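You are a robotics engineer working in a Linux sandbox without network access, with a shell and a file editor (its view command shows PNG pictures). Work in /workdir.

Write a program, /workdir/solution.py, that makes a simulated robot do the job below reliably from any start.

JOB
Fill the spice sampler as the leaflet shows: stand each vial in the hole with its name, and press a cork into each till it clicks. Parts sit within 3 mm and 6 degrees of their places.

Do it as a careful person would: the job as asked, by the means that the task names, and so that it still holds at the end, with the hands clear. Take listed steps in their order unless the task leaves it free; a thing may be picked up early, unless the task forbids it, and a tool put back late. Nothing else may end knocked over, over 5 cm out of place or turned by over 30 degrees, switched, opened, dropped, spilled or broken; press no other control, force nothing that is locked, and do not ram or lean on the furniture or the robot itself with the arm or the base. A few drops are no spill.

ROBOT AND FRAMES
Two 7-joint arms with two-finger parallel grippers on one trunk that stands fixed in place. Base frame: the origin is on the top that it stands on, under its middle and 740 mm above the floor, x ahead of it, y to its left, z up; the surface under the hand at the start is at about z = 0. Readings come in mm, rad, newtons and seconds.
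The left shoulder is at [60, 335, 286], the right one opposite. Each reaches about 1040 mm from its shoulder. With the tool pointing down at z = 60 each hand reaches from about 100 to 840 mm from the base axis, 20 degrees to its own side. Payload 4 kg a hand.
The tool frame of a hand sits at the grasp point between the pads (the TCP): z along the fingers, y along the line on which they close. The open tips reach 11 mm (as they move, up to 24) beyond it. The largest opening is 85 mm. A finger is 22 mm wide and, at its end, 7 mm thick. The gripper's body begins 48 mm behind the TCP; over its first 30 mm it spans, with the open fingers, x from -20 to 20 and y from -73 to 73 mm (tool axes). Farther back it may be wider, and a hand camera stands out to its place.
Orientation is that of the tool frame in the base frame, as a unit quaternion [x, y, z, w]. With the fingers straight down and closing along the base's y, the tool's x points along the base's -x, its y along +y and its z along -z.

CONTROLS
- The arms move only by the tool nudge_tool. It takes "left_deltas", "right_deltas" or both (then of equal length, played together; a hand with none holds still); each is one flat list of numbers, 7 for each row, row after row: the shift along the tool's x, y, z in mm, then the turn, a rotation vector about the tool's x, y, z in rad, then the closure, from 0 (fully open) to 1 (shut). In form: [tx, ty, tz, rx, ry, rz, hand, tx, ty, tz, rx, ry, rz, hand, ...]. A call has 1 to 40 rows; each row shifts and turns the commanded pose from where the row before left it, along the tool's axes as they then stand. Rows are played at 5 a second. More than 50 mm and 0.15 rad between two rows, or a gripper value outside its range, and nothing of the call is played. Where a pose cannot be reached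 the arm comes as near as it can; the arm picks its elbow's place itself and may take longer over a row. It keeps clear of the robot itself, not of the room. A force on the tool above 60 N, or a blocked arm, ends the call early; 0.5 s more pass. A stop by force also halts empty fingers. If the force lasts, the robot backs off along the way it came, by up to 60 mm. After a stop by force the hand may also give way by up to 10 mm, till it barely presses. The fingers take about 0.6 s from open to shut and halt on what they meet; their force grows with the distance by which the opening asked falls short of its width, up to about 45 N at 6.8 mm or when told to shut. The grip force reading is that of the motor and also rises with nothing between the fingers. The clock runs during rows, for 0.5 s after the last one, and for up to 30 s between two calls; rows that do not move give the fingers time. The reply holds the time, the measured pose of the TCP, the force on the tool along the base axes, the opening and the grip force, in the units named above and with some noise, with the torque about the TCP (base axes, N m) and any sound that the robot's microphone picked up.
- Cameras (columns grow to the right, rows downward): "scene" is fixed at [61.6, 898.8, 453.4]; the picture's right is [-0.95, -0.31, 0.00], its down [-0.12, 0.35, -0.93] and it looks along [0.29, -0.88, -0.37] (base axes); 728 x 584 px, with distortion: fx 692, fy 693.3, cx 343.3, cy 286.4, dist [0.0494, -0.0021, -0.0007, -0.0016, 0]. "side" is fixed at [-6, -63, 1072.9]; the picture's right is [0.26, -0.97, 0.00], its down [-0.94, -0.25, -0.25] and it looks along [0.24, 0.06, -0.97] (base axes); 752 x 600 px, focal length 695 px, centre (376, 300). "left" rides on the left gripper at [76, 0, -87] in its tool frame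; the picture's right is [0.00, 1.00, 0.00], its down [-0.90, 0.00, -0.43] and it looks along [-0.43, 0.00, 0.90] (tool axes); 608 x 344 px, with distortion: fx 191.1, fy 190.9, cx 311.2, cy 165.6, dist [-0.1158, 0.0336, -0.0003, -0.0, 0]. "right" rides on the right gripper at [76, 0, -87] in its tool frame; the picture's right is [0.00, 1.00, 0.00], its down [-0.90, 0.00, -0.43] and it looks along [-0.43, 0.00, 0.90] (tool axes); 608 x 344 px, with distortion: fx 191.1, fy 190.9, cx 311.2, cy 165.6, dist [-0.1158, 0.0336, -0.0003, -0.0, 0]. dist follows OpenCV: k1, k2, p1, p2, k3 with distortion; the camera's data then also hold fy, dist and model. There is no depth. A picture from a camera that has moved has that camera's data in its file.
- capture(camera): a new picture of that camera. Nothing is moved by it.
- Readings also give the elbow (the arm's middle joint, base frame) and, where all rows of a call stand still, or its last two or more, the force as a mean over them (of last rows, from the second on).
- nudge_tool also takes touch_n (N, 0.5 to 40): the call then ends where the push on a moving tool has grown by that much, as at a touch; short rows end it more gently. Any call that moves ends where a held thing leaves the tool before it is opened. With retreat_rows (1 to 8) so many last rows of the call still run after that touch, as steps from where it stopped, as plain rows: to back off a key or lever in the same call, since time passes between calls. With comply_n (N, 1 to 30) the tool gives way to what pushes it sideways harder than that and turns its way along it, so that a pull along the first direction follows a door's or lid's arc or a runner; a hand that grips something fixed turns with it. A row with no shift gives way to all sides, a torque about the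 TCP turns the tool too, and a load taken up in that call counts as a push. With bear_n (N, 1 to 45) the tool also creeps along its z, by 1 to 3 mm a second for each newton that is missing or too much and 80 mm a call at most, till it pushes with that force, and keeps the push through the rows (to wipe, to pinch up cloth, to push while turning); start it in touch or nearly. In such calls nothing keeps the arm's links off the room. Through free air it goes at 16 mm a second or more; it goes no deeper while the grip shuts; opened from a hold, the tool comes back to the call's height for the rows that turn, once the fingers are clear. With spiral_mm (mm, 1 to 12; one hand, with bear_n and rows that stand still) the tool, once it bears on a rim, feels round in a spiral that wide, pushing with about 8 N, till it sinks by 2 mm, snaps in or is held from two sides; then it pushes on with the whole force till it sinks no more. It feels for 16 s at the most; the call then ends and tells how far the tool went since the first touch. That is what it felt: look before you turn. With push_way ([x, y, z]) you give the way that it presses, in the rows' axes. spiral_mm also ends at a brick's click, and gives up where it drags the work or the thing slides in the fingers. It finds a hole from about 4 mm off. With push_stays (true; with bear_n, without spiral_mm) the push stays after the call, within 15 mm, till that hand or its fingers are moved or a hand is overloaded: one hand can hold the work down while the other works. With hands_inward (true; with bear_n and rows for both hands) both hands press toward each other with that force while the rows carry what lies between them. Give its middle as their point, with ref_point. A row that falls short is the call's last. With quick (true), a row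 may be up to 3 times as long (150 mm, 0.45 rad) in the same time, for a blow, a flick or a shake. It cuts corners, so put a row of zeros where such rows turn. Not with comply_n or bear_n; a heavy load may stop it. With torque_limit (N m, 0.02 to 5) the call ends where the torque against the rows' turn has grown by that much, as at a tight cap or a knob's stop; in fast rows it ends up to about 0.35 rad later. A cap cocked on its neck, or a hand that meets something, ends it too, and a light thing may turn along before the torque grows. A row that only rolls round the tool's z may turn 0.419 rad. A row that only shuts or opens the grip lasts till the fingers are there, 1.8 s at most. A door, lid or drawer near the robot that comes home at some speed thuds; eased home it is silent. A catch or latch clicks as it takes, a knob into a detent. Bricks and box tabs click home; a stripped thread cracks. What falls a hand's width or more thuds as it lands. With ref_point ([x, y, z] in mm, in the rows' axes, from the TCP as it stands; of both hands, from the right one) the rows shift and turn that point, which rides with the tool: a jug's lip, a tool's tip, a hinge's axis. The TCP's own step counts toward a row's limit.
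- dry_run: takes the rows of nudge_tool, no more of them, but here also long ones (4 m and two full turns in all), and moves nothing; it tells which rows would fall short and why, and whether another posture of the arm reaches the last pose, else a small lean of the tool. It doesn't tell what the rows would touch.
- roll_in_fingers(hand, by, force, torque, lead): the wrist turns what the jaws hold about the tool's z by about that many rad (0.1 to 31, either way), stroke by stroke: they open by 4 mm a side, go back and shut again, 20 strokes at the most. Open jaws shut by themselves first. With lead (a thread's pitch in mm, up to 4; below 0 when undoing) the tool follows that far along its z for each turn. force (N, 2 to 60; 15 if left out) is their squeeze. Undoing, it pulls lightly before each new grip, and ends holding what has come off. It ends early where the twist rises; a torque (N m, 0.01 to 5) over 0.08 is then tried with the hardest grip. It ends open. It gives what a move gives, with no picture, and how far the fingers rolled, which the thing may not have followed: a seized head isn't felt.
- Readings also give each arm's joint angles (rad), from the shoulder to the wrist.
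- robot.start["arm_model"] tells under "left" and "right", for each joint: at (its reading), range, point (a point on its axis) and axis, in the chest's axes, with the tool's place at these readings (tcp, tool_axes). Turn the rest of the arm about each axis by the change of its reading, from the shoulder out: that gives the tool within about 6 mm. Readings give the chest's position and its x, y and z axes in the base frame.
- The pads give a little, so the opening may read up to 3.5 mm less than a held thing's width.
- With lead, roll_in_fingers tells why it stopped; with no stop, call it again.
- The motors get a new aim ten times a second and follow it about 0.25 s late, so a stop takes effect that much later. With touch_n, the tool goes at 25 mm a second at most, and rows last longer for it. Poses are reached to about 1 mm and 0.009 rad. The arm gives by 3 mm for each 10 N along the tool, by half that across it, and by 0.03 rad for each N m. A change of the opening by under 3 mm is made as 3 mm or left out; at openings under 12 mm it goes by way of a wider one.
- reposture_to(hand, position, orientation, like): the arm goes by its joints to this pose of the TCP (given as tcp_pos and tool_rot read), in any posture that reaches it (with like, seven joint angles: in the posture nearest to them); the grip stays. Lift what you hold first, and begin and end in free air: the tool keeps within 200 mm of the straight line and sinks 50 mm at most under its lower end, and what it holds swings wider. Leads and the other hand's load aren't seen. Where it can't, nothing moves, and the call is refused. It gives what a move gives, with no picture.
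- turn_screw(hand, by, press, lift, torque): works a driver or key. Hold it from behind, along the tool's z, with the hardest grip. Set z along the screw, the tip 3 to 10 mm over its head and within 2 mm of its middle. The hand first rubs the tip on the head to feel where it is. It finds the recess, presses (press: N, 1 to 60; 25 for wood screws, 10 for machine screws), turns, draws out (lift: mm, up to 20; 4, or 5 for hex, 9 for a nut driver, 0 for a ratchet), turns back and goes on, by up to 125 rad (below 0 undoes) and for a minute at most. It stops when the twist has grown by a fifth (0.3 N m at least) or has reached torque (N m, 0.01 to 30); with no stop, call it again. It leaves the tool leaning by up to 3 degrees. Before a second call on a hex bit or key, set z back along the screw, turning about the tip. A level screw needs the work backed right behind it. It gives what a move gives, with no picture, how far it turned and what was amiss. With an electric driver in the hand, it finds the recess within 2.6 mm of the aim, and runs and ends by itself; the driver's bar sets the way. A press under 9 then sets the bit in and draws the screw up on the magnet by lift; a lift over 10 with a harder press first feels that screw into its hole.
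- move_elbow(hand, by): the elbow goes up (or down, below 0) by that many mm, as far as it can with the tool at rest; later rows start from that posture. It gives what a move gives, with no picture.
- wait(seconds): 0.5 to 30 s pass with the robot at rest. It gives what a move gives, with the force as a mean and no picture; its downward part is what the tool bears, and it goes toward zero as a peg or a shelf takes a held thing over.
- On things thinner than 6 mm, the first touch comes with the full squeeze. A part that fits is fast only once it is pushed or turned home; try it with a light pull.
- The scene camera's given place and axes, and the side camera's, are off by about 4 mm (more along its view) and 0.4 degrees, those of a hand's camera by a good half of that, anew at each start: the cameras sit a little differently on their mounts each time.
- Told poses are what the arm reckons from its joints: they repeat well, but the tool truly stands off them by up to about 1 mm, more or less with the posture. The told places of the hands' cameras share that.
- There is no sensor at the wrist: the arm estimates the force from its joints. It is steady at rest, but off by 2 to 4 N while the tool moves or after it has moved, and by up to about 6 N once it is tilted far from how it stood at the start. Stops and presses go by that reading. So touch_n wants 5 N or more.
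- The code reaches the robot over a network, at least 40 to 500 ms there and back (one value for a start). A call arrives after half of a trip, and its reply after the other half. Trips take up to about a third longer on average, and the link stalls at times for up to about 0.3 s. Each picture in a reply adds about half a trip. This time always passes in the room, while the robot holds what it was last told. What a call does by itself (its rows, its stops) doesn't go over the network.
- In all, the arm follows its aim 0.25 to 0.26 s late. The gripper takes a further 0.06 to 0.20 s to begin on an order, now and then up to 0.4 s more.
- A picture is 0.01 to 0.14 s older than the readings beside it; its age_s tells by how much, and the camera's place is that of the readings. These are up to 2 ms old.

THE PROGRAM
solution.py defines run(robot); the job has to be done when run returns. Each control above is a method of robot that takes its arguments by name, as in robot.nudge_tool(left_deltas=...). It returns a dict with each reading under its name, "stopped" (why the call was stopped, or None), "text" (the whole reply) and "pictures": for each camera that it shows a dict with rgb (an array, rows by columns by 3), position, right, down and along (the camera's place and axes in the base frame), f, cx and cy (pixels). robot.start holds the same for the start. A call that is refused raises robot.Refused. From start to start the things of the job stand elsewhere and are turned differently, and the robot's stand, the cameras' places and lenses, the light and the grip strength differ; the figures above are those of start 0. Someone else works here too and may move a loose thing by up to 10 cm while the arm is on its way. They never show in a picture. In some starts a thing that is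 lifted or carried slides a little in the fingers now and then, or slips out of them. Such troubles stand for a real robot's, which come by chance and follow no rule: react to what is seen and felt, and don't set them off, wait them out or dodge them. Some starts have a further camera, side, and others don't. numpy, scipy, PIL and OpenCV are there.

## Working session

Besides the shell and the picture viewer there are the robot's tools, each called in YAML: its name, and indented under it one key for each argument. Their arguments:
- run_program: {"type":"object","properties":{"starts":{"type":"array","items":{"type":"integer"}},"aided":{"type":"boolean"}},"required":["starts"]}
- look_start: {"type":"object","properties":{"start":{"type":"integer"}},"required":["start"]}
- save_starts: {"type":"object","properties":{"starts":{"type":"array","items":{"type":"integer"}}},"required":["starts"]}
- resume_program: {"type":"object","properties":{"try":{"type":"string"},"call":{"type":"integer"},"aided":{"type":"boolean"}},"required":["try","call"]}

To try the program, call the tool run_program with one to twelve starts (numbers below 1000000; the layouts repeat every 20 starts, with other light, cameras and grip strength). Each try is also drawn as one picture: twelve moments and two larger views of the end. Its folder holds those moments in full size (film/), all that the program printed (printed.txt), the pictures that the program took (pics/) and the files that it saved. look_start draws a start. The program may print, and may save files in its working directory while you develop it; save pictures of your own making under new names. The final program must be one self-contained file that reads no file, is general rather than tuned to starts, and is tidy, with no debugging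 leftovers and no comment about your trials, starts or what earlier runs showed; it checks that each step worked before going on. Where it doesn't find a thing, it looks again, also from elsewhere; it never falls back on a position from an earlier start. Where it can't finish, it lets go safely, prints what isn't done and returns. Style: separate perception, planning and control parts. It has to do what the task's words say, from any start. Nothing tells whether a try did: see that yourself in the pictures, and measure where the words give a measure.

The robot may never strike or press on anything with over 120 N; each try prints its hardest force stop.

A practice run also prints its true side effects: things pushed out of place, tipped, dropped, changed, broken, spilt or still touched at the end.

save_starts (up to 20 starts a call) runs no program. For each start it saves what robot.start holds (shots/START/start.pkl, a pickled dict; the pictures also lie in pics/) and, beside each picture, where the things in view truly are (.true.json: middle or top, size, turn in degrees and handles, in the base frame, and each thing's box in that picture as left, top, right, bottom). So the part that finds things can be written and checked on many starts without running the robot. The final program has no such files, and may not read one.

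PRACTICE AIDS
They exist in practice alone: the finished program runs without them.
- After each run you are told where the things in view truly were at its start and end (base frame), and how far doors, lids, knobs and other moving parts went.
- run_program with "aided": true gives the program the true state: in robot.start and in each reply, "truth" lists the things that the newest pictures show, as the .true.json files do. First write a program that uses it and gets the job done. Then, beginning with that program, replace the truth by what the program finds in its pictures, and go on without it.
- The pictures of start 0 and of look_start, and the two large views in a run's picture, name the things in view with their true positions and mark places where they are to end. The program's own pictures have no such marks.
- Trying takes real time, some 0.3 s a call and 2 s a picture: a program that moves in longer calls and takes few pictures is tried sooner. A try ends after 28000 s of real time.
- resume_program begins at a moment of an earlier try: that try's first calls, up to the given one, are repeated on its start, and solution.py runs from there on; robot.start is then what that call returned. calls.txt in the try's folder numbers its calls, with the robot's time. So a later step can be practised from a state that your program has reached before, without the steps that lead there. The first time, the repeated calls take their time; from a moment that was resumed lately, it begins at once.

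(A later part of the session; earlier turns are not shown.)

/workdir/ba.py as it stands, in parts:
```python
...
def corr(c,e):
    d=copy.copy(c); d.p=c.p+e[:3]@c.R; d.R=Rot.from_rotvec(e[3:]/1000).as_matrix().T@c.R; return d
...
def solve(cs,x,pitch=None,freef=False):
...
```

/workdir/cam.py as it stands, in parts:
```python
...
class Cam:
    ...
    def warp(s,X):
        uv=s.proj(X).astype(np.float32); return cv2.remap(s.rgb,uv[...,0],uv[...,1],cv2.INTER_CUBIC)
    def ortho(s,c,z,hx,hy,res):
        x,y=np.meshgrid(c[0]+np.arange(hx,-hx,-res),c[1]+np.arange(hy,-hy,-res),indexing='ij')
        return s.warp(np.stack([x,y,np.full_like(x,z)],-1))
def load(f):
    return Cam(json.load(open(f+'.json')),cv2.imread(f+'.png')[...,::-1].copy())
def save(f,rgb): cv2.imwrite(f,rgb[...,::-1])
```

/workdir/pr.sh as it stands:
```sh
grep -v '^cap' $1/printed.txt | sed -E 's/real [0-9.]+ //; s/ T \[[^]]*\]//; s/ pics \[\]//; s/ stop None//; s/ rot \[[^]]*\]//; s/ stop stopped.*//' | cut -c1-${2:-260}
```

run_program:
  starts: [0]
  aided: true

```text
start 0: the program ran to its end; ended at 127 s after 82 calls; force stops 0; side effects: none; picture: runs/005_start0/film.png
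truly, at the start (base frame, mm): fennel vial middle [419.0, 153.0, 44.0], turned -19.0 degrees; cardamom vial middle [242.0, 404.0, 44.0], turned 4.0 degrees; cacao vial middle [515.0, 432.0, 44.0], turned -49.0 degrees; hibiscus vial middle [432.0, 74.0, 44.0], turned 126.0 degrees; cinnamon vial middle [265.0, 106.0, 44.0], turned -144.0 degrees; chilli vial middle [471.0, 340.0, 44.0], turned 154.0 degrees; pea flower vial middle [394.0, 221.0, 44.0], turned -98.0 degrees; vial cork middle [432.0, -248.0, 13.0], turned -80.0 degrees; vial cork middle [575.0, -196.0, 13.0], turned -153.0 degrees; vial cork middle [214.0, -205.0, 13.0], turned 141.0 degrees; vial cork middle [465.0, -358.0, 13.0], turned -173.0 degrees; vial cork middle [393.0, -31.0, 13.0], turned 167.0 degrees; vial cork middle [391.0, -348.0, 13.0], turned 58.0 degrees; vial cork middle [212.0, -369.0, 13.0], turned 49.0 degrees; leaflet middle [635.0, 75.0, 133.0], turned -86.0 degrees; lemongrass canister middle [682.0, -360.0, 72.0], turned -95.0 degrees
truly, at the end (base frame, mm): fennel vial middle [335.0, 204.0, 52.0], turned -26.0 degrees; cardamom vial middle [242.0, 404.0, 44.0], turned 4.0 degrees; cacao vial middle [515.0, 432.0, 44.0], turned -49.0 degrees; hibiscus vial middle [432.0, 74.0, 44.0], turned 126.0 degrees; cinnamon vial middle [265.0, 106.0, 44.0], turned -144.0 degrees; chilli vial middle [471.0, 340.0, 44.0], turned 154.0 degrees; pea flower vial middle [394.0, 221.0, 44.0], turned -98.0 degrees; vial cork middle [432.0, -248.0, 13.0], turned -80.0 degrees; vial cork middle [575.0, -196.0, 13.0], turned -153.0 degrees; vial cork middle [214.0, -205.0, 13.0], turned 141.0 degrees; vial cork middle [449.0, -285.0, 13.0], turned -167.0 degrees; vial cork middle [393.0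, -31.0, 13.0], turned 167.0 degrees; vial cork middle [391.0, -348.0, 13.0], turned 58.0 degrees; vial cork middle [212.0, -369.0, 13.0], turned 49.0 degrees; leaflet middle [635.0, 75.0, 133.0], turned -86.0 degrees
force on the tool changed by as much as was asked; the commanded pose now lies on the row's line, as far along as the tool got"]
cap right ['right'] real 0.8
   truth [('fennel vial', [334.0, 204.0, 53.0], 0)]
t=91.8 real 3.0 right pos [334.6, 204.5, 112.6] rot [0.707, 0.707, -0.001, -0.001] F [0.5, -2.6, 10.8] T [0.12, 0.18, 0.03] w 0.0 g 35.0 q [0.922, 0.895, -0.367, 1.155, 0.311, 1.145, 0.281] stop None pics []
cap right ['right'] real 0.9
   truth [('fennel vial', [335.0, 204.0, 52.0], 0)]
t=94.7 real 2.7 right pos [334.7, 204.9, 112.6] rot [0.708, 0.707, 0.001, -0.001] F [0.1, -4.5, 18.9] T [0.08, 0.18, 0.03] w 0.0 g 35.2 q [0.922, 0.894, -0.367, 1.159, 0.312, 1.138, 0.278] stop None pics []
cap right ['right'] real 1.1
   truth [('fennel vial', [335.0, 205.0, 52.0], 0)]
t=97.5 real 2.7 right pos [334.9, 205.2, 112.6] rot [0.707, 0.707, 0.001, 0.0] F [-1.4, -9.3, 30.1] T [-0.06, 0.26, 0.07] w 0.0 g 35.0 q [0.923, 0.895, -0.367, 1.157, 0.312, 1.14, 0.279] stop None pics []
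cap right ['right'] real 0.8
   truth [('fennel vial', [335.0, 205.0, 52.0], 1)]
t=100.4 real 2.8 right pos [335.2, 205.3, 112.6] rot [0.707, 0.708, 0.001, -0.001] F [-3.7, -13.7, 45.0] T [-0.26, 0.39, 0.1] w 0.0 g 34.9 q [0.922, 0.895, -0.367, 1.157, 0.312, 1.14, 0.281] stop None pics []
cap right ['right'] real 1.1
   truth [('fennel vial', [335.0, 205.0, 52.0], 1)]
t=102.9 real 2.3 right pos [334.8, 205.7, 112.1] rot [0.706, 0.708, 0.0, 0.0] F [0.3, -0.1, 0.2] T [-0.03, -0.29, -0.16] w 51.5 g 0.1 q [0.925, 0.897, -0.365, 1.152, 0.311, 1.145, 0.281] stop None pics []
t=104.2 real 0.9 right pos [333.5, 201.5, 140.3] rot [0.707, 0.708, -0.001, 0.001] F [-0.2, -0.5, -0.3] T [-0.07, -0.16, -0.06] w 51.5 g 0.1 q [0.922, 0.86, -0.372, 1.134, 0.3, 1.203, 0.29] stop None pics []
cap right ['right'] real 0.7
   truth [('fennel vial', [335.0, 204.0, 52.0], 0)]
cap scene ['scene'] real 1.1
t=106.7 real 0.9 right pos [334.3, 204.1, 249.8] rot [0.707, 0.707, -0.003, -0.002] F [0.9, 0.6, -0.8] T [-0.11, 0.05, -0.06] w 51.5 g 0.1 q [0.937, 0.789, -0.387, 0.906, 0.265, 1.491, 0.332] stop None pics []
t=115.0 real 0.0 right pos [399.9, -250.2, 250.4] rot [0.001, 1.0, 0.0, 0.002] F [1.2, 1.1, -0.1] T [-0.1, 0.15, 0.06] w 51.5 g 0.0 q [-0.003, 0.173, -0.269, 1.869, 0.052, 1.101, 2.854] stop None pics []
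t=126.8 real 0.0 right pos [300.2, 0.2, 250.1] rot [1.0, 0.0, -0.002, 0.0] F [0.3, -1.1, -1.1] T [0.13, -0.19, -0.02] w 51.5 g 0.0 q [0.991, 0.293, 0.072, 1.7, -0.024, 1.15, -0.913] stop None pics []
```

```bash
cd /workdir; sh pr.sh runs/005_start0 | sed -E 's/ q \[[^]]*\]//' | grep -v 'stopped in row.*as much as' | tail -n +8
```

```text
t=14.0 left pos [334.5, 203.7, 134.0] F [0.5, 0.4, 1.8] w 30.0 g 44.6
offset (4, 0)
t=15.2 left pos [338.6, 204.2, 125.6] F [1.4, 1.0, 0.6] w 30.0 g 44.5
t=16.9 left pos [337.8, 203.8, 119.6] F [0.3, 1.2, 2.2] w 30.0 g 44.7
   truth [('fennel vial', [338.0, 203.0, 78.0], 1)]
offset (2.5, 0)
t=18.3 left pos [337.6, 204.3, 124.8] F [-1.8, 0.8, 0.7] w 30.0 g 44.5
t=20.1 left pos [336.1, 204.3, 117.7] F [0.1, 1.1, 0.8] w 30.0 g 44.5
   truth [('fennel vial', [336.0, 204.0, 76.0], 1)]
offset (1.5, 0)
t=21.5 left pos [336.6, 204.2, 126.0] F [1.6, 2.0, -0.1] w 30.0 g 44.9
t=23.3 left pos [336.1, 204.3, 117.8] F [-2.2, 1.2, -0.9] w 30.0 g 44.4
   truth [('fennel vial', [336.0, 204.0, 77.0], 1)]
offset (0, 2.5)
t=24.7 left pos [334.8, 206.2, 125.3] F [1.2, 1.0, -0.7] w 30.0 g 44.7
t=28.2 left pos [334.4, 205.6, 93.4] F [-0.5, 0.6, -0.6] w 30.0 g 44.5
   truth [('fennel vial', [335.0, 205.0, 52.0], 0)]
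offset (0, 1.5)
t=30.3 left pos [334.4, 206.4, 125.4] F [-0.4, 1.5, -0.2] w 30.0 g 44.1
t=33.8 left pos [334.6, 205.0, 93.5] F [0.0, 1.9, 0.1] w 30.0 g 44.8
   truth [('fennel vial', [335.0, 204.0, 52.0], 1)]
offset (-2.5, 0)
t=35.8 left pos [331.6, 203.3, 125.4] F [1.7, 0.9, -0.1] w 30.0 g 44.4
t=37.4 left pos [331.9, 203.8, 119.2] F [0.4, 1.4, 1.8] w 30.0 g 44.4
   truth [('fennel vial', [332.0, 203.0, 78.0], 1)]
offset (0, -2.5)
t=38.9 left pos [334.1, 202.1, 124.9] F [2.0, 0.2, -1.4] w 30.0 g 44.4
t=40.5 left pos [333.6, 201.6, 119.2] F [-0.8, 2.0, 1.9] w 30.0 g 44.7
   truth [('fennel vial', [334.0, 200.0, 78.0], 1)]
offset (0, 0)
t=42.0 left pos [335.1, 203.9, 124.9] F [-0.7, 1.4, -1.0] w 30.0 g 44.9
t=45.5 left pos [334.3, 204.6, 93.5] F [0.9, 1.2, 0.2] w 30.0 g 44.3
   truth [('fennel vial', [335.0, 204.0, 52.0], 1)]
t=47.2 left pos [334.4, 204.5, 93.5] F [0.8, 1.0, -0.2] w 30.0 g 44.8
t=48.6 left pos [333.5, 204.2, 93.5] F [1.3, 1.7, 0.7] w 51.5 g 0.0
   truth [('fennel vial', [334.0, 204.0, 52.0], 0)]
t=50.5 left pos [334.7, 203.8, 160.1] F [1.0, 1.0, -0.3] w 51.5 g 0.0
t=52.2 left pos [334.1, 203.6, 249.7] F [1.6, 0.0, 0.7] w 51.5 g 0.0
t=55.1 left pos [401.4, 449.4, 281.8] F [-0.6, 1.0, 0.3] w 51.5 g 0.0
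t=58.3 right pos [465.5, -357.8, 119.3] F [1.0, 0.1, -0.8] w 55.1 g 0.1
t=59.5 right pos [465.2, -357.9, 37.8] F [-0.1, 0.7, -0.3] w 55.1 g 0.1
   truth [('vial cork', [432.0, -248.0, 13.0], 0), ('vial cork', [575.0, -196.0, 13.0], 0), ('vial cork', [214.0, -205.0, 13.0], 0), ('vial cork', [465.0, -358.0, 13.0], 0), ('vial cork', [393.0, -31.0, 13.0], 0), ('vial cork', [391.0, -348.0, 13.0], 0), ('via
t=61.9 right pos [465.2, -358.2, 38.4] F [0.8, 0.9, -0.6] w 31.7 g 45.0
t=64.3 right pos [464.7, -356.9, 220.9] F [-0.2, 0.5, -0.7] w 31.7 g 44.9
t=65.6 right pos [434.2, -228.1, 219.7] F [0.5, 0.4, -0.5] w 0.0 g 35.1
     | ['heard: thud', 'stopped in row 4 (right hand): the held thing left the tool; the commanded pose is now the measured one']
t=68.9 right pos [333.7, 204.6, 148.9] F [0.0, 0.2, -0.7] w 0.0 g 36.2
   truth [('fennel vial', [334.0, 204.0, 52.0], 0)]
offset (5, 0)
t=70.5 right pos [339.7, 203.3, 137.4] F [-0.4, 0.2, -0.4] w 0.0 g 35.9
   truth [('fennel vial', [334.0, 204.0, 52.0], 0)]
t=73.7 right pos [340.2, 204.3, 119.5] F [0.3, -1.9, -0.3] w 0.0 g 35.6
   truth [('fennel vial', [334.0, 204.0, 52.0], 0)]
offset (3, 0)
t=75.5 right pos [336.8, 203.6, 136.9] F [0.2, -0.9, -1.8] w 0.0 g 35.7
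   truth [('fennel vial', [334.0, 204.0, 52.0], 0)]
t=78.7 right pos [336.6, 203.8, 118.7] F [-0.1, 0.5, 1.2] w 0.0 g 36.6
   truth [('fennel vial', [335.0, 204.0, 52.0], 0)]
offset (0, 3)
t=80.5 right pos [334.6, 206.4, 137.8] F [0.2, -0.5, 0.5] w 0.0 g 35.4
   truth [('fennel vial', [334.0, 204.0, 52.0], 0)]
t=83.7 right pos [334.3, 207.3, 119.5] F [1.3, 0.3, 0.7] w 0.0 g 35.1
   truth [('fennel vial', [334.0, 204.0, 52.0], 0)]
offset (0, 0)
t=85.5 right pos [335.0, 203.5, 136.8] F [0.9, 0.8, 0.6] w 0.0 g 35.9
   truth [('fennel vial', [334.0, 204.0, 52.0], 0)]
t=89.0 right pos [333.7, 203.4, 115.7] F [0.9, -1.2, -1.6] w 0.0 g 34.9
   truth [('fennel vial', [334.0, 204.0, 53.0], 0)]
t=91.8 right pos [334.6, 204.5, 112.6] F [0.5, -2.6, 10.8] w 0.0 g 35.0
   truth [('fennel vial', [335.0, 204.0, 52.0], 0)]
t=94.7 right pos [334.7, 204.9, 112.6] F [0.1, -4.5, 18.9] w 0.0 g 35.2
   truth [('fennel vial', [335.0, 205.0, 52.0], 0)]
t=97.5 right pos [334.9, 205.2, 112.6] F [-1.4, -9.3, 30.1] w 0.0 g 35.0
   truth [('fennel vial', [335.0, 205.0, 52.0], 1)]
t=100.4 right pos [335.2, 205.3, 112.6] F [-3.7, -13.7, 45.0] w 0.0 g 34.9
   truth [('fennel vial', [335.0, 205.0, 52.0], 1)]
t=102.9 right pos [334.8, 205.7, 112.1] F [0.3, -0.1, 0.2] w 51.5 g 0.1
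t=104.2 right pos [333.5, 201.5, 140.3] F [-0.2, -0.5, -0.3] w 51.5 g 0.1
   truth [('fennel vial', [335.0, 204.0, 52.0], 0)]
t=106.7 right pos [334.3, 204.1, 249.8] F [0.9, 0.6, -0.8] w 51.5 g 0.1
t=115.0 right pos [399.9, -250.2, 250.4] F [1.2, 1.1, -0.1] w 51.5 g 0.0
t=126.8 right pos [300.2, 0.2, 250.1] F [0.3, -1.1, -1.1] w 51.5 g 0.0
```

```bash
cd /workdir; python3 - <<'E'
from cam import *
import pickle
ims=[]
for s in range(20):
    c=load(f'shots/{s}/pics/000_right')
    st=pickle.load(open(f'shots/{s}/start.pkl','rb'))
    # brightness profile along y on the table plane, at x near the camera's foot
    out=[]
    for nm in ('right','left'):
        c=load(f'shots/{s}/pics/000_{nm}')
        ys=np.arange(-800,-340,2.) if nm=='right' else np.arange(450,950,2.)
        xs=np.arange(c.p[0]-20,c.p[0]+120,5.)
        X=np.stack([*np.meshgrid(xs,ys,indexing='ij'),np.zeros((len(xs),len(ys)))],-1)
        p=np.median(c.warp(X).astype(float),0)
        if nm=='right':
            g=np.log(p.sum(1)+1); d=g[:-8]-g[8:]; d[(p[:-8].sum(1)<30)]=0; out.append(ys[4+d.argmax()]); out.append(round(d.max(),2))
        else:
            g=(p[:,1]-p[:,0])/(p.sum(1)+1); d=g[12:]-g[:-12]; out.append(ys[6+d.argmax()])
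    print(s,out, end='; ')
c=load('shots/5/pics/000_side'); o=c.ortho((250,0),0,500.,700.,1.5)
c=load('shots/17/pics/000_side'); o2=c.ortho((0,0),100,150.,150.,0.45)
c=load('shots/3/pics/000_scene')
def grid(im,step):
    for k in range(0,im.shape[1],step): im[:,k]=im[:,k]//2+[100,0,0]
    for k in range(0,im.shape[0],step): im[k]=im[k]//2+[100,0,0]
    return im
# vertical plane through y=0 seen from the scene camera
x,z=np.meshgrid(np.arange(150,-150,-.45),np.arange(300,0,-.45))
o3=c.warp(np.stack([x,0*x,z],-1))
c=load('shots/5/pics/000_scene')
x,z=np.meshgrid(np.arange(750,450,-.45),np.arange(300,0,-.45))
o4=c.warp(np.stack([x,0*x+99,z],-1))
save('v/a.png',np.hstack([grid(o2,111),grid(o3,111),grid(o4,111)]))
E
```

```text
0 [np.float64(-546.0), np.float64(0.44), np.float64(664.0)]; 1 [np.float64(-498.0), np.float64(0.39), np.float64(726.0)]; 2 [np.float64(-598.0), np.float64(0.49), np.float64(624.0)]; 3 [np.float64(-644.0), np.float64(0.5), np.float64(574.0)]; 4 [np.float64(-692.0), np.float64(0.47), np.float64(526.0)]; 5 [np.float64(-688.0), np.float64(0.55), np.float64(522.0)]; 6 [np.float64(-548.0), np.float64(0.53), np.float64(674.0)]; 7 [np.float64(-642.0), np.float64(0.56), np.float64(576.0)]; 8 [np.float64(-596.0), np.float64(0.4), np.float64(620.0)]; 9 [np.float64(-636.0), np.float64(0.52), np.float64(574.0)]; 10 [np.float64(-648.0), np.float64(0.4), np.float64(570.0)]; 11 [np.float64(-542.0), np.float64(0.51), np.float64(672.0)]; 12 [np.float64(-696.0), np.float64(0.43), np.float64(526.0)]; 13 [np.float64(-542.0), np.float64(0.43), np.float64(678.0)]; 14 [np.float64(-646.0), np.float64(0.42), np.float64(572.0)]; 15 [np.float64(-696.0), np.float64(0.45), np.float64(522.0)]; 16 [np.float64(-640.0), np.float64(0.58), np.float64(572.0)]; 17 [np.float64(-650.0),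 np.float64(0.55), np.float64(572.0)]; 18 [np.float64(-480.0), np.float64(0.02), np.float64(628.0)]; 19 [np.float64(-544.0), np.float64(0.49), np.float64(672.0)]; 
```

View /workdir/v/a.png

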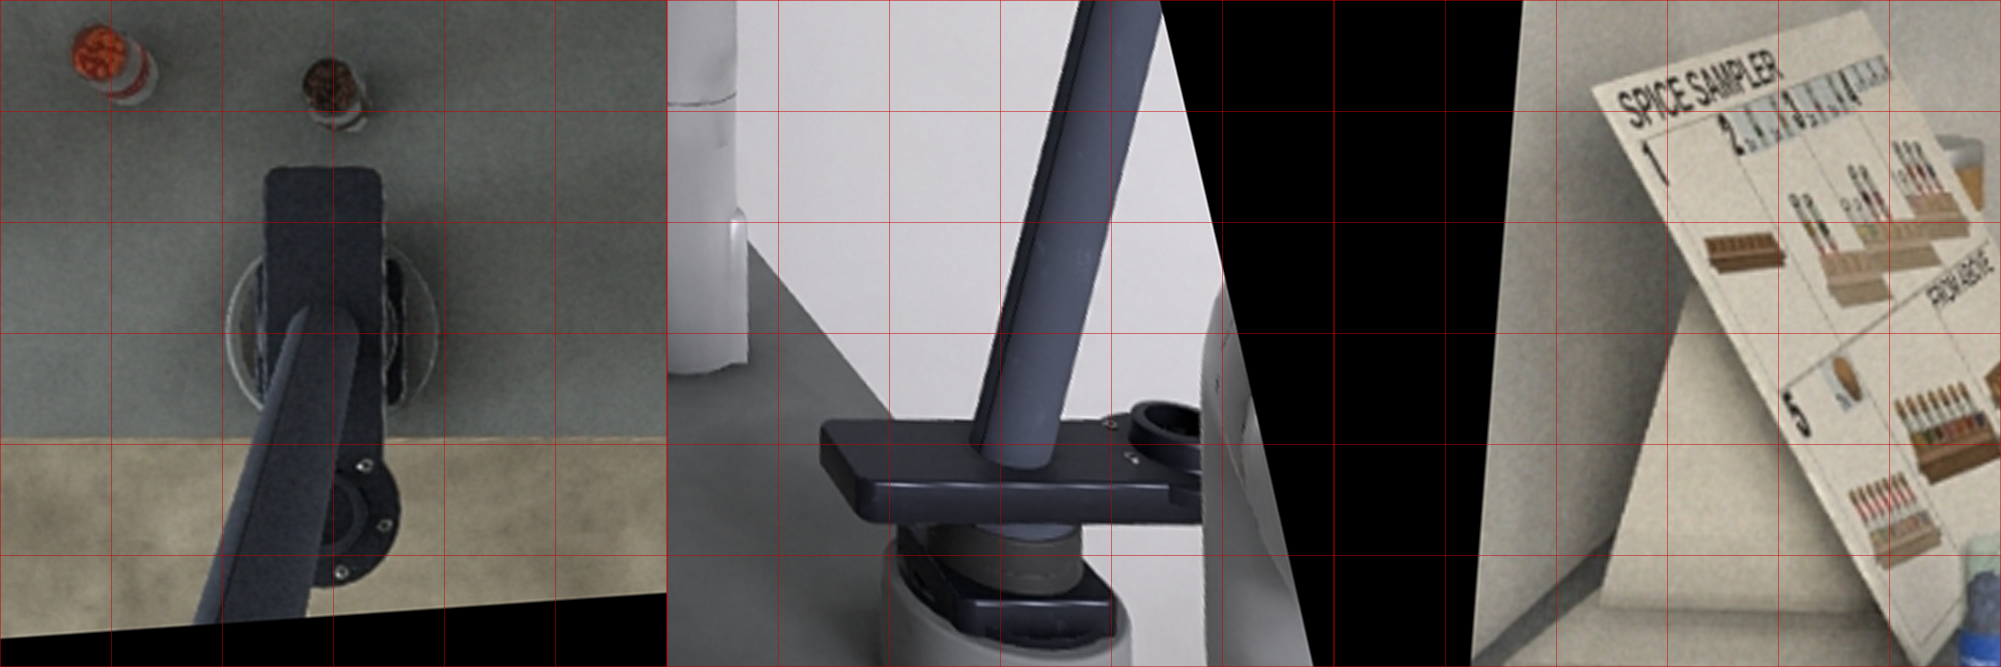

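```bash
cd /workdir; python3 - <<'E'
from cam import *
from ba import corr
eL=np.array([1.2,1.09,-8,-3.5,-.4,-1.3]); eR=np.array([1.7,.34,-.95,-6.1,3.3,1.8])
def unwrap(c,xy,r,z0,z1,res=.2):
    a0=np.arctan2(c.p[1]-xy[1],c.p[0]-xy[0])
    s,z=np.meshgrid(np.arange(-20,20,res),np.arange(z1,z0,-res))
    d=np.sqrt(np.maximum(r*r-s*s,0))
    im=c.warp(np.stack([xy[0]+d*np.cos(a0)-s*np.sin(a0),xy[1]+d*np.sin(a0)+s*np.cos(a0),z],-1))
    for k in range(0,101,10):
        row=int((z1-k)/res)
        if 0<=row<len(im): im[row,:25]=[255,0,0]; cv2.putText(im,str(k),(0,row-2),0,.4,(255,255,0),1)
    return im
o=[]
c=corr(load('runs/002_start0/pics/003_left'),eL)
o+=[unwrap(c,p,15,-5,100) for p in((419,153),(394,221),(471,340))]
c=corr(load('runs/002_start0/pics/010_left'),eL); o+=[unwrap(c,(432,74),15,-5,100)]
c=corr(load('runs/004_start0/pics/007_left'),eL); o+=[unwrap(c,p,15,-5,100) for p in((419,153),(394,221))]
c=corr(load('runs/003_start0/pics/041_left'),eL); o+=[unwrap(c,p,15,-5,100) for p in((471,340),(515,432))]
k=[]
c=corr(load('runs/003_start0/pics/077_right'),eR); k+=[unwrap(c,p,16,-8,40,.1) for p in((432,-248),(465,-358))]
c=corr(load('runs/002_start0/pics/030_right'),eR); k+=[unwrap(c,(432,-248),16,-8,40,.1)]
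c=corr(load('runs/003_start0/pics/003_left'),eL); k+=[unwrap(c,(432,-248),16,-8,40,.1)]
save('v/a.png',np.vstack([np.hstack(o),np.hstack(k)]))
E
```

```text
(no output)
```

View /workdir/v/a.png

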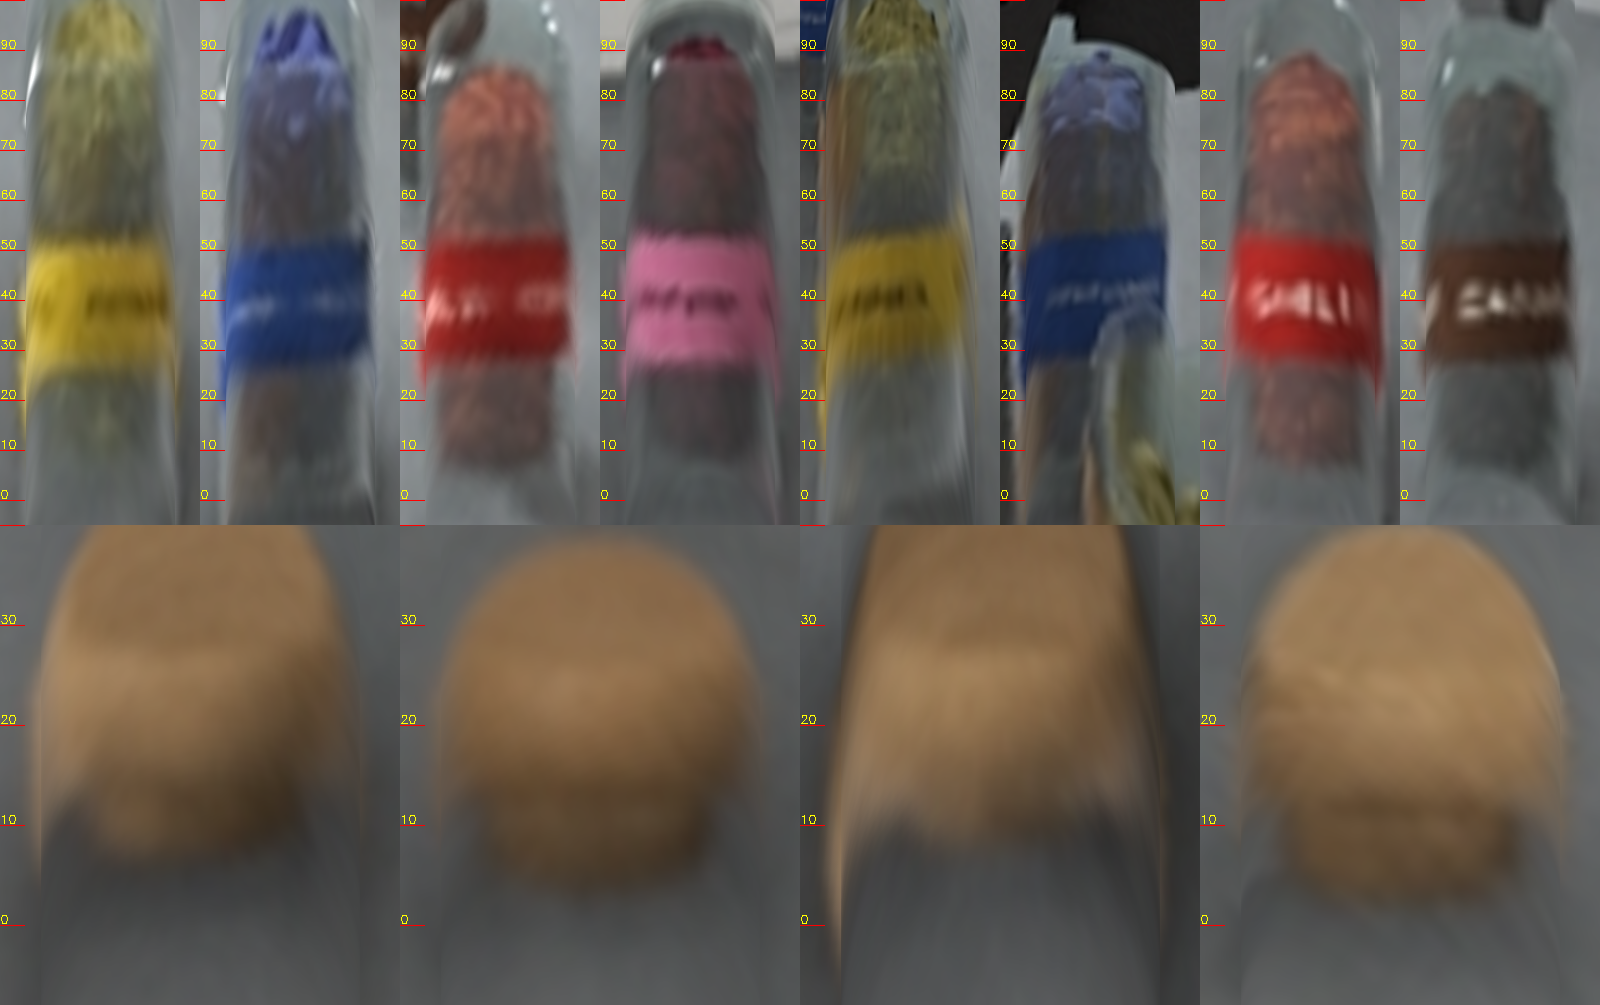

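```bash
cd /workdir; cat > kintest.py <<'E'
import pickle,re,numpy as np
from scipy.spatial.transform import Rotation as Rot
np.set_printoptions(precision=3,suppress=True,linewidth=160)
st=pickle.load(open('shots/0/start.pkl','rb'))
class K:
    def __init__(s,m):
        s.at=np.array(m['at']);s.P=np.array(m['point'])+[0,0,286];s.A=np.array(m['axis']);s.t=np.array(m['tcp'])+[0,0,286];s.R=np.array(m['tool_axes']).T
    def fk(s,q):
        R=np.eye(3);t=np.zeros(3);P=[];A=[]
        for p,a,d in zip(s.P,s.A,q-s.at):
            P.append(R@p+t);A.append(R@a); r=Rot.from_rotvec(a*d).as_matrix(); t=t+R@(p-r@p); R=R@r
        return R@s.t+t,R@s.R,np.array(P),np.array(A)
    def follow(s,q,p1,R1,w=np.ones(7)):
        p0,R0,_,_=s.fk(q); rv=Rot.from_matrix(R0.T@R1).as_rotvec()
        for f in list(np.linspace(0,1,30))+[1,1]:
            p,R,P,A=s.fk(q); J=np.r_[np.cross(A,p-P).T/1000,A.T]*w
            e=np.r_[(p0+f*(p1-p0)-p)/1000,Rot.from_matrix(R0@Rot.from_rotvec(rv*f).as_matrix()@R.T).as_rotvec()]
            q=q+w*(J.T@np.linalg.solve(J@J.T+1e-5*np.eye(6),e))
        return q
for run in ('004','002'):
  q={h:np.array(st[h+'_joint angles']) for h in('left','right')}
  for l in open(f'runs/{run}_start0/printed.txt'):
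    m=re.match(r't=.* (left|right) pos (\[.*?\]) rot (\[.*?\]).* q (\[.*?\])',l)
    if not m: continue
    h=m[1];p,r,q1=(np.array(eval(m[i])) for i in(2,3,4)); k=K(st['arm_model'][h])
    if np.abs(q1-q[h]).max()>.25: print(h,p,'fkerr',(k.fk(q1)[0]-p).round(1),q1,'pred-true',k.follow(q[h],p,Rot.from_quat(r).as_matrix())-q1)
    q[h]=q1
E
python3 kintest.py
```

```text
right [ 400.4 -299.1  320.7] fkerr [0.  0.9 0.2] [-0.541  0.136 -0.714  1.705  0.089  1.335  2.955] pred-true [-0.     0.001  0.002  0.     0.     0.     0.001]
left [419.7 152.7 220. ] fkerr [-0.2  0.3  0.2] [ 0.237  0.33  -0.286  1.773  0.105  1.056  1.005] pred-true [ 0.007 -0.     0.008  0.    -0.002 -0.002  0.004]
left [419.6 152.3 220.8] fkerr [-0.2  0.7 -0.4] [ 0.225  0.332 -0.305  1.772  0.115  1.058  0.995] pred-true [ 0.008 -0.002  0.009 -0.    -0.003 -0.001  0.004]
left [330.1   0.4 219.5] fkerr [-0.2 -0.5  0.4] [ 0.606  0.396 -0.38   1.691  0.157  1.086  0.543] pred-true [ 0.004 -0.001  0.006  0.001 -0.002 -0.001  0.001]
left [333.3 196.8 220.5] fkerr [-0.  -0.2  0.2] [ 0.18   0.113 -0.302  2.051  0.047  0.981  1.061] pred-true [ 0.011 -0.     0.015  0.    -0.004  0.     0.006]
left [334.5 195.9 126.4] fkerr [-0.5  0.3  0.1] [ 0.25   0.3   -0.241  2.217  0.115  0.634  1.002] pred-true [-0.029  0.004 -0.036 -0.002  0.018  0.    -0.018]
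left [334.1 197.2 250.2] fkerr [0.  0.  0.4] [ 0.183  0.073 -0.281  1.983  0.023  1.089  1.098] pred-true [ 0.004 -0.     0.004  0.001 -0.    -0.002  0.002]
left [399.5 448.9 280. ] fkerr [-0.1 -0.2  0.5] [-0.812  0.199 -0.565  1.761  0.112  1.215  2.349] pred-true [ 0.507 -0.041  0.607  0.016 -0.119 -0.006  0.133]
right [ 432.2 -248.8  121.1] fkerr [-0.1  0.1  0.2] [-0.035  0.457 -0.332  1.99   0.218  0.728  1.147] pred-true [-0.001  0.001 -0.001 -0.     0.001 -0.     0.   ]
right [ 431.4 -247.6   37.1] fkerr [0.2 0.4 0.5] [ 0.042  0.635 -0.241  2.065  0.314  0.476  1.051] pred-true [ 0.002  0.001  0.004 -0.001 -0.007  0.001  0.006]
right [ 432.  -248.   220.4] fkerr [ 0.1  0.4 -0.1] [-0.099  0.297 -0.4    1.834  0.133  1.035  1.216] pred-true [ 0.01  -0.002  0.013  0.    -0.003  0.001  0.002]
right [333.  196.8 220.1] fkerr [-0.1  0.2  0.3] [ 0.906  0.789 -0.422  1.016  0.297  1.393  0.307] pred-true [-0.002  0.001 -0.002  0.001  0.001 -0.    -0.001]
right [ 400.4 -299.1  320.7] fkerr [0.  0.9 0.2] [-0.541  0.136 -0.714  1.705  0.089  1.335  2.955] pred-true [-0.     0.001  0.002  0.     0.     0.     0.001]
left [400.   74.9 229.6] fkerr [-0.6  0.2  0.2] [ 0.618  0.201 -0.358  2.063  0.75   0.733  1.655] pred-true [-0.161  0.023 -0.193 -0.005  0.059  0.034 -0.053]
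left [480.6  75.7 280. ] fkerr [ 0.1 -0.2 -0.6] [ 0.464  0.25  -0.354  1.81   0.609  0.827  1.986] pred-true [ 0.003 -0.002  0.005  0.    -0.003 -0.001  0.002]
left [339.2  83.9 200.3] fkerr [ 0.4  0.3 -0.1] [ 0.328  0.316 -0.497  1.901  0.182  0.96   2.236] pred-true [ 0.007 -0.001  0.009 -0.001 -0.005  0.001  0.006]
left [240.4 403.8 200.2] fkerr [0.6 0.5 0.6] [ 0.848 -0.325  0.986  2.382  0.323  0.965  3.063] pred-true [-1.282  0.2   -1.011 -0.023 -0.335 -0.058  0.491]
left [243.4 405.  131.2] fkerr [-0.1  0.2  0.3] [ 1.457 -0.326  1.635  2.531  0.557  0.672  2.864] pred-true [ 0.089  0.175  0.254 -0.    -0.277 -0.088  0.384]
left [242.5 403.8 199.7] fkerr [0.  0.4 0.3] [ 1.077 -0.442  1.073  2.381  0.454  1.031  2.843] pred-true [-0.019  0.015 -0.003  0.001 -0.014 -0.011  0.022]
right [ 432.6 -249.6  120.1] fkerr [ 0.9 -0.1  0.2] [-0.218  0.511 -0.595  1.984  0.417  0.764  2.517] pred-true [ 0.005 -0.002  0.005  0.002 -0.003 -0.001  0.002]
right [ 432.  -248.3  149.7] fkerr [ 0.  -0.   0.1] [-0.257  0.461 -0.642  1.944  0.363  0.853  2.564] pred-true [-0.005  0.002 -0.009  0.     0.007  0.001 -0.008]
right [349.9 -99.5 300.6] fkerr [-0.1  0.1  0.4] [ 0.028  0.25  -0.806  1.676  0.187  1.297  2.274] pred-true [ 0.004  0.     0.005 -0.    -0.001 -0.     0.002]
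```

```bash
cd /workdir; ls runs/005_start0/pics/*scene.png runs/004_start0/pics/*scene.png; python3 - <<'E'
from cam import *
import glob
def grid(im,step):
    for k in range(0,im.shape[1],step): im[:,k]=im[:,k]//2+[100,0,0]
    for k in range(0,im.shape[0],step): im[k]=im[k]//2+[100,0,0]
    return im
def plane(c,p):
    x,z=np.meshgrid(np.arange(120,-120,-.4),np.arange(260,-40,-.4))
    im=c.warp(np.stack([p[0]+x,p[1]+0*x,p[2]+z],-1))
    return grid((255*(im/255.)**.6).astype(np.uint8),50)
o=[plane(load('shots/5/pics/000_scene'),(428.6,166.5,334.5))]
f=sorted(glob.glob('runs/005_start0/pics/*scene.png')); o.append(plane(load(f[-1][:-4]),(333.5,201.5,140.3)))
f=sorted(glob.glob('runs/002_start0/pics/*scene.png')); o.append(plane(load(f[1][:-4]),(243.4,405.1,131.3)))
save('v/a.png',np.hstack(o))
E
```

```text
runs/004_start0/pics/000_scene.png
runs/004_start0/pics/017_scene.png
runs/004_start0/pics/045_scene.png
runs/005_start0/pics/000_scene.png
runs/005_start0/pics/060_scene.png
runs/005_start0/pics/096_scene.png
```

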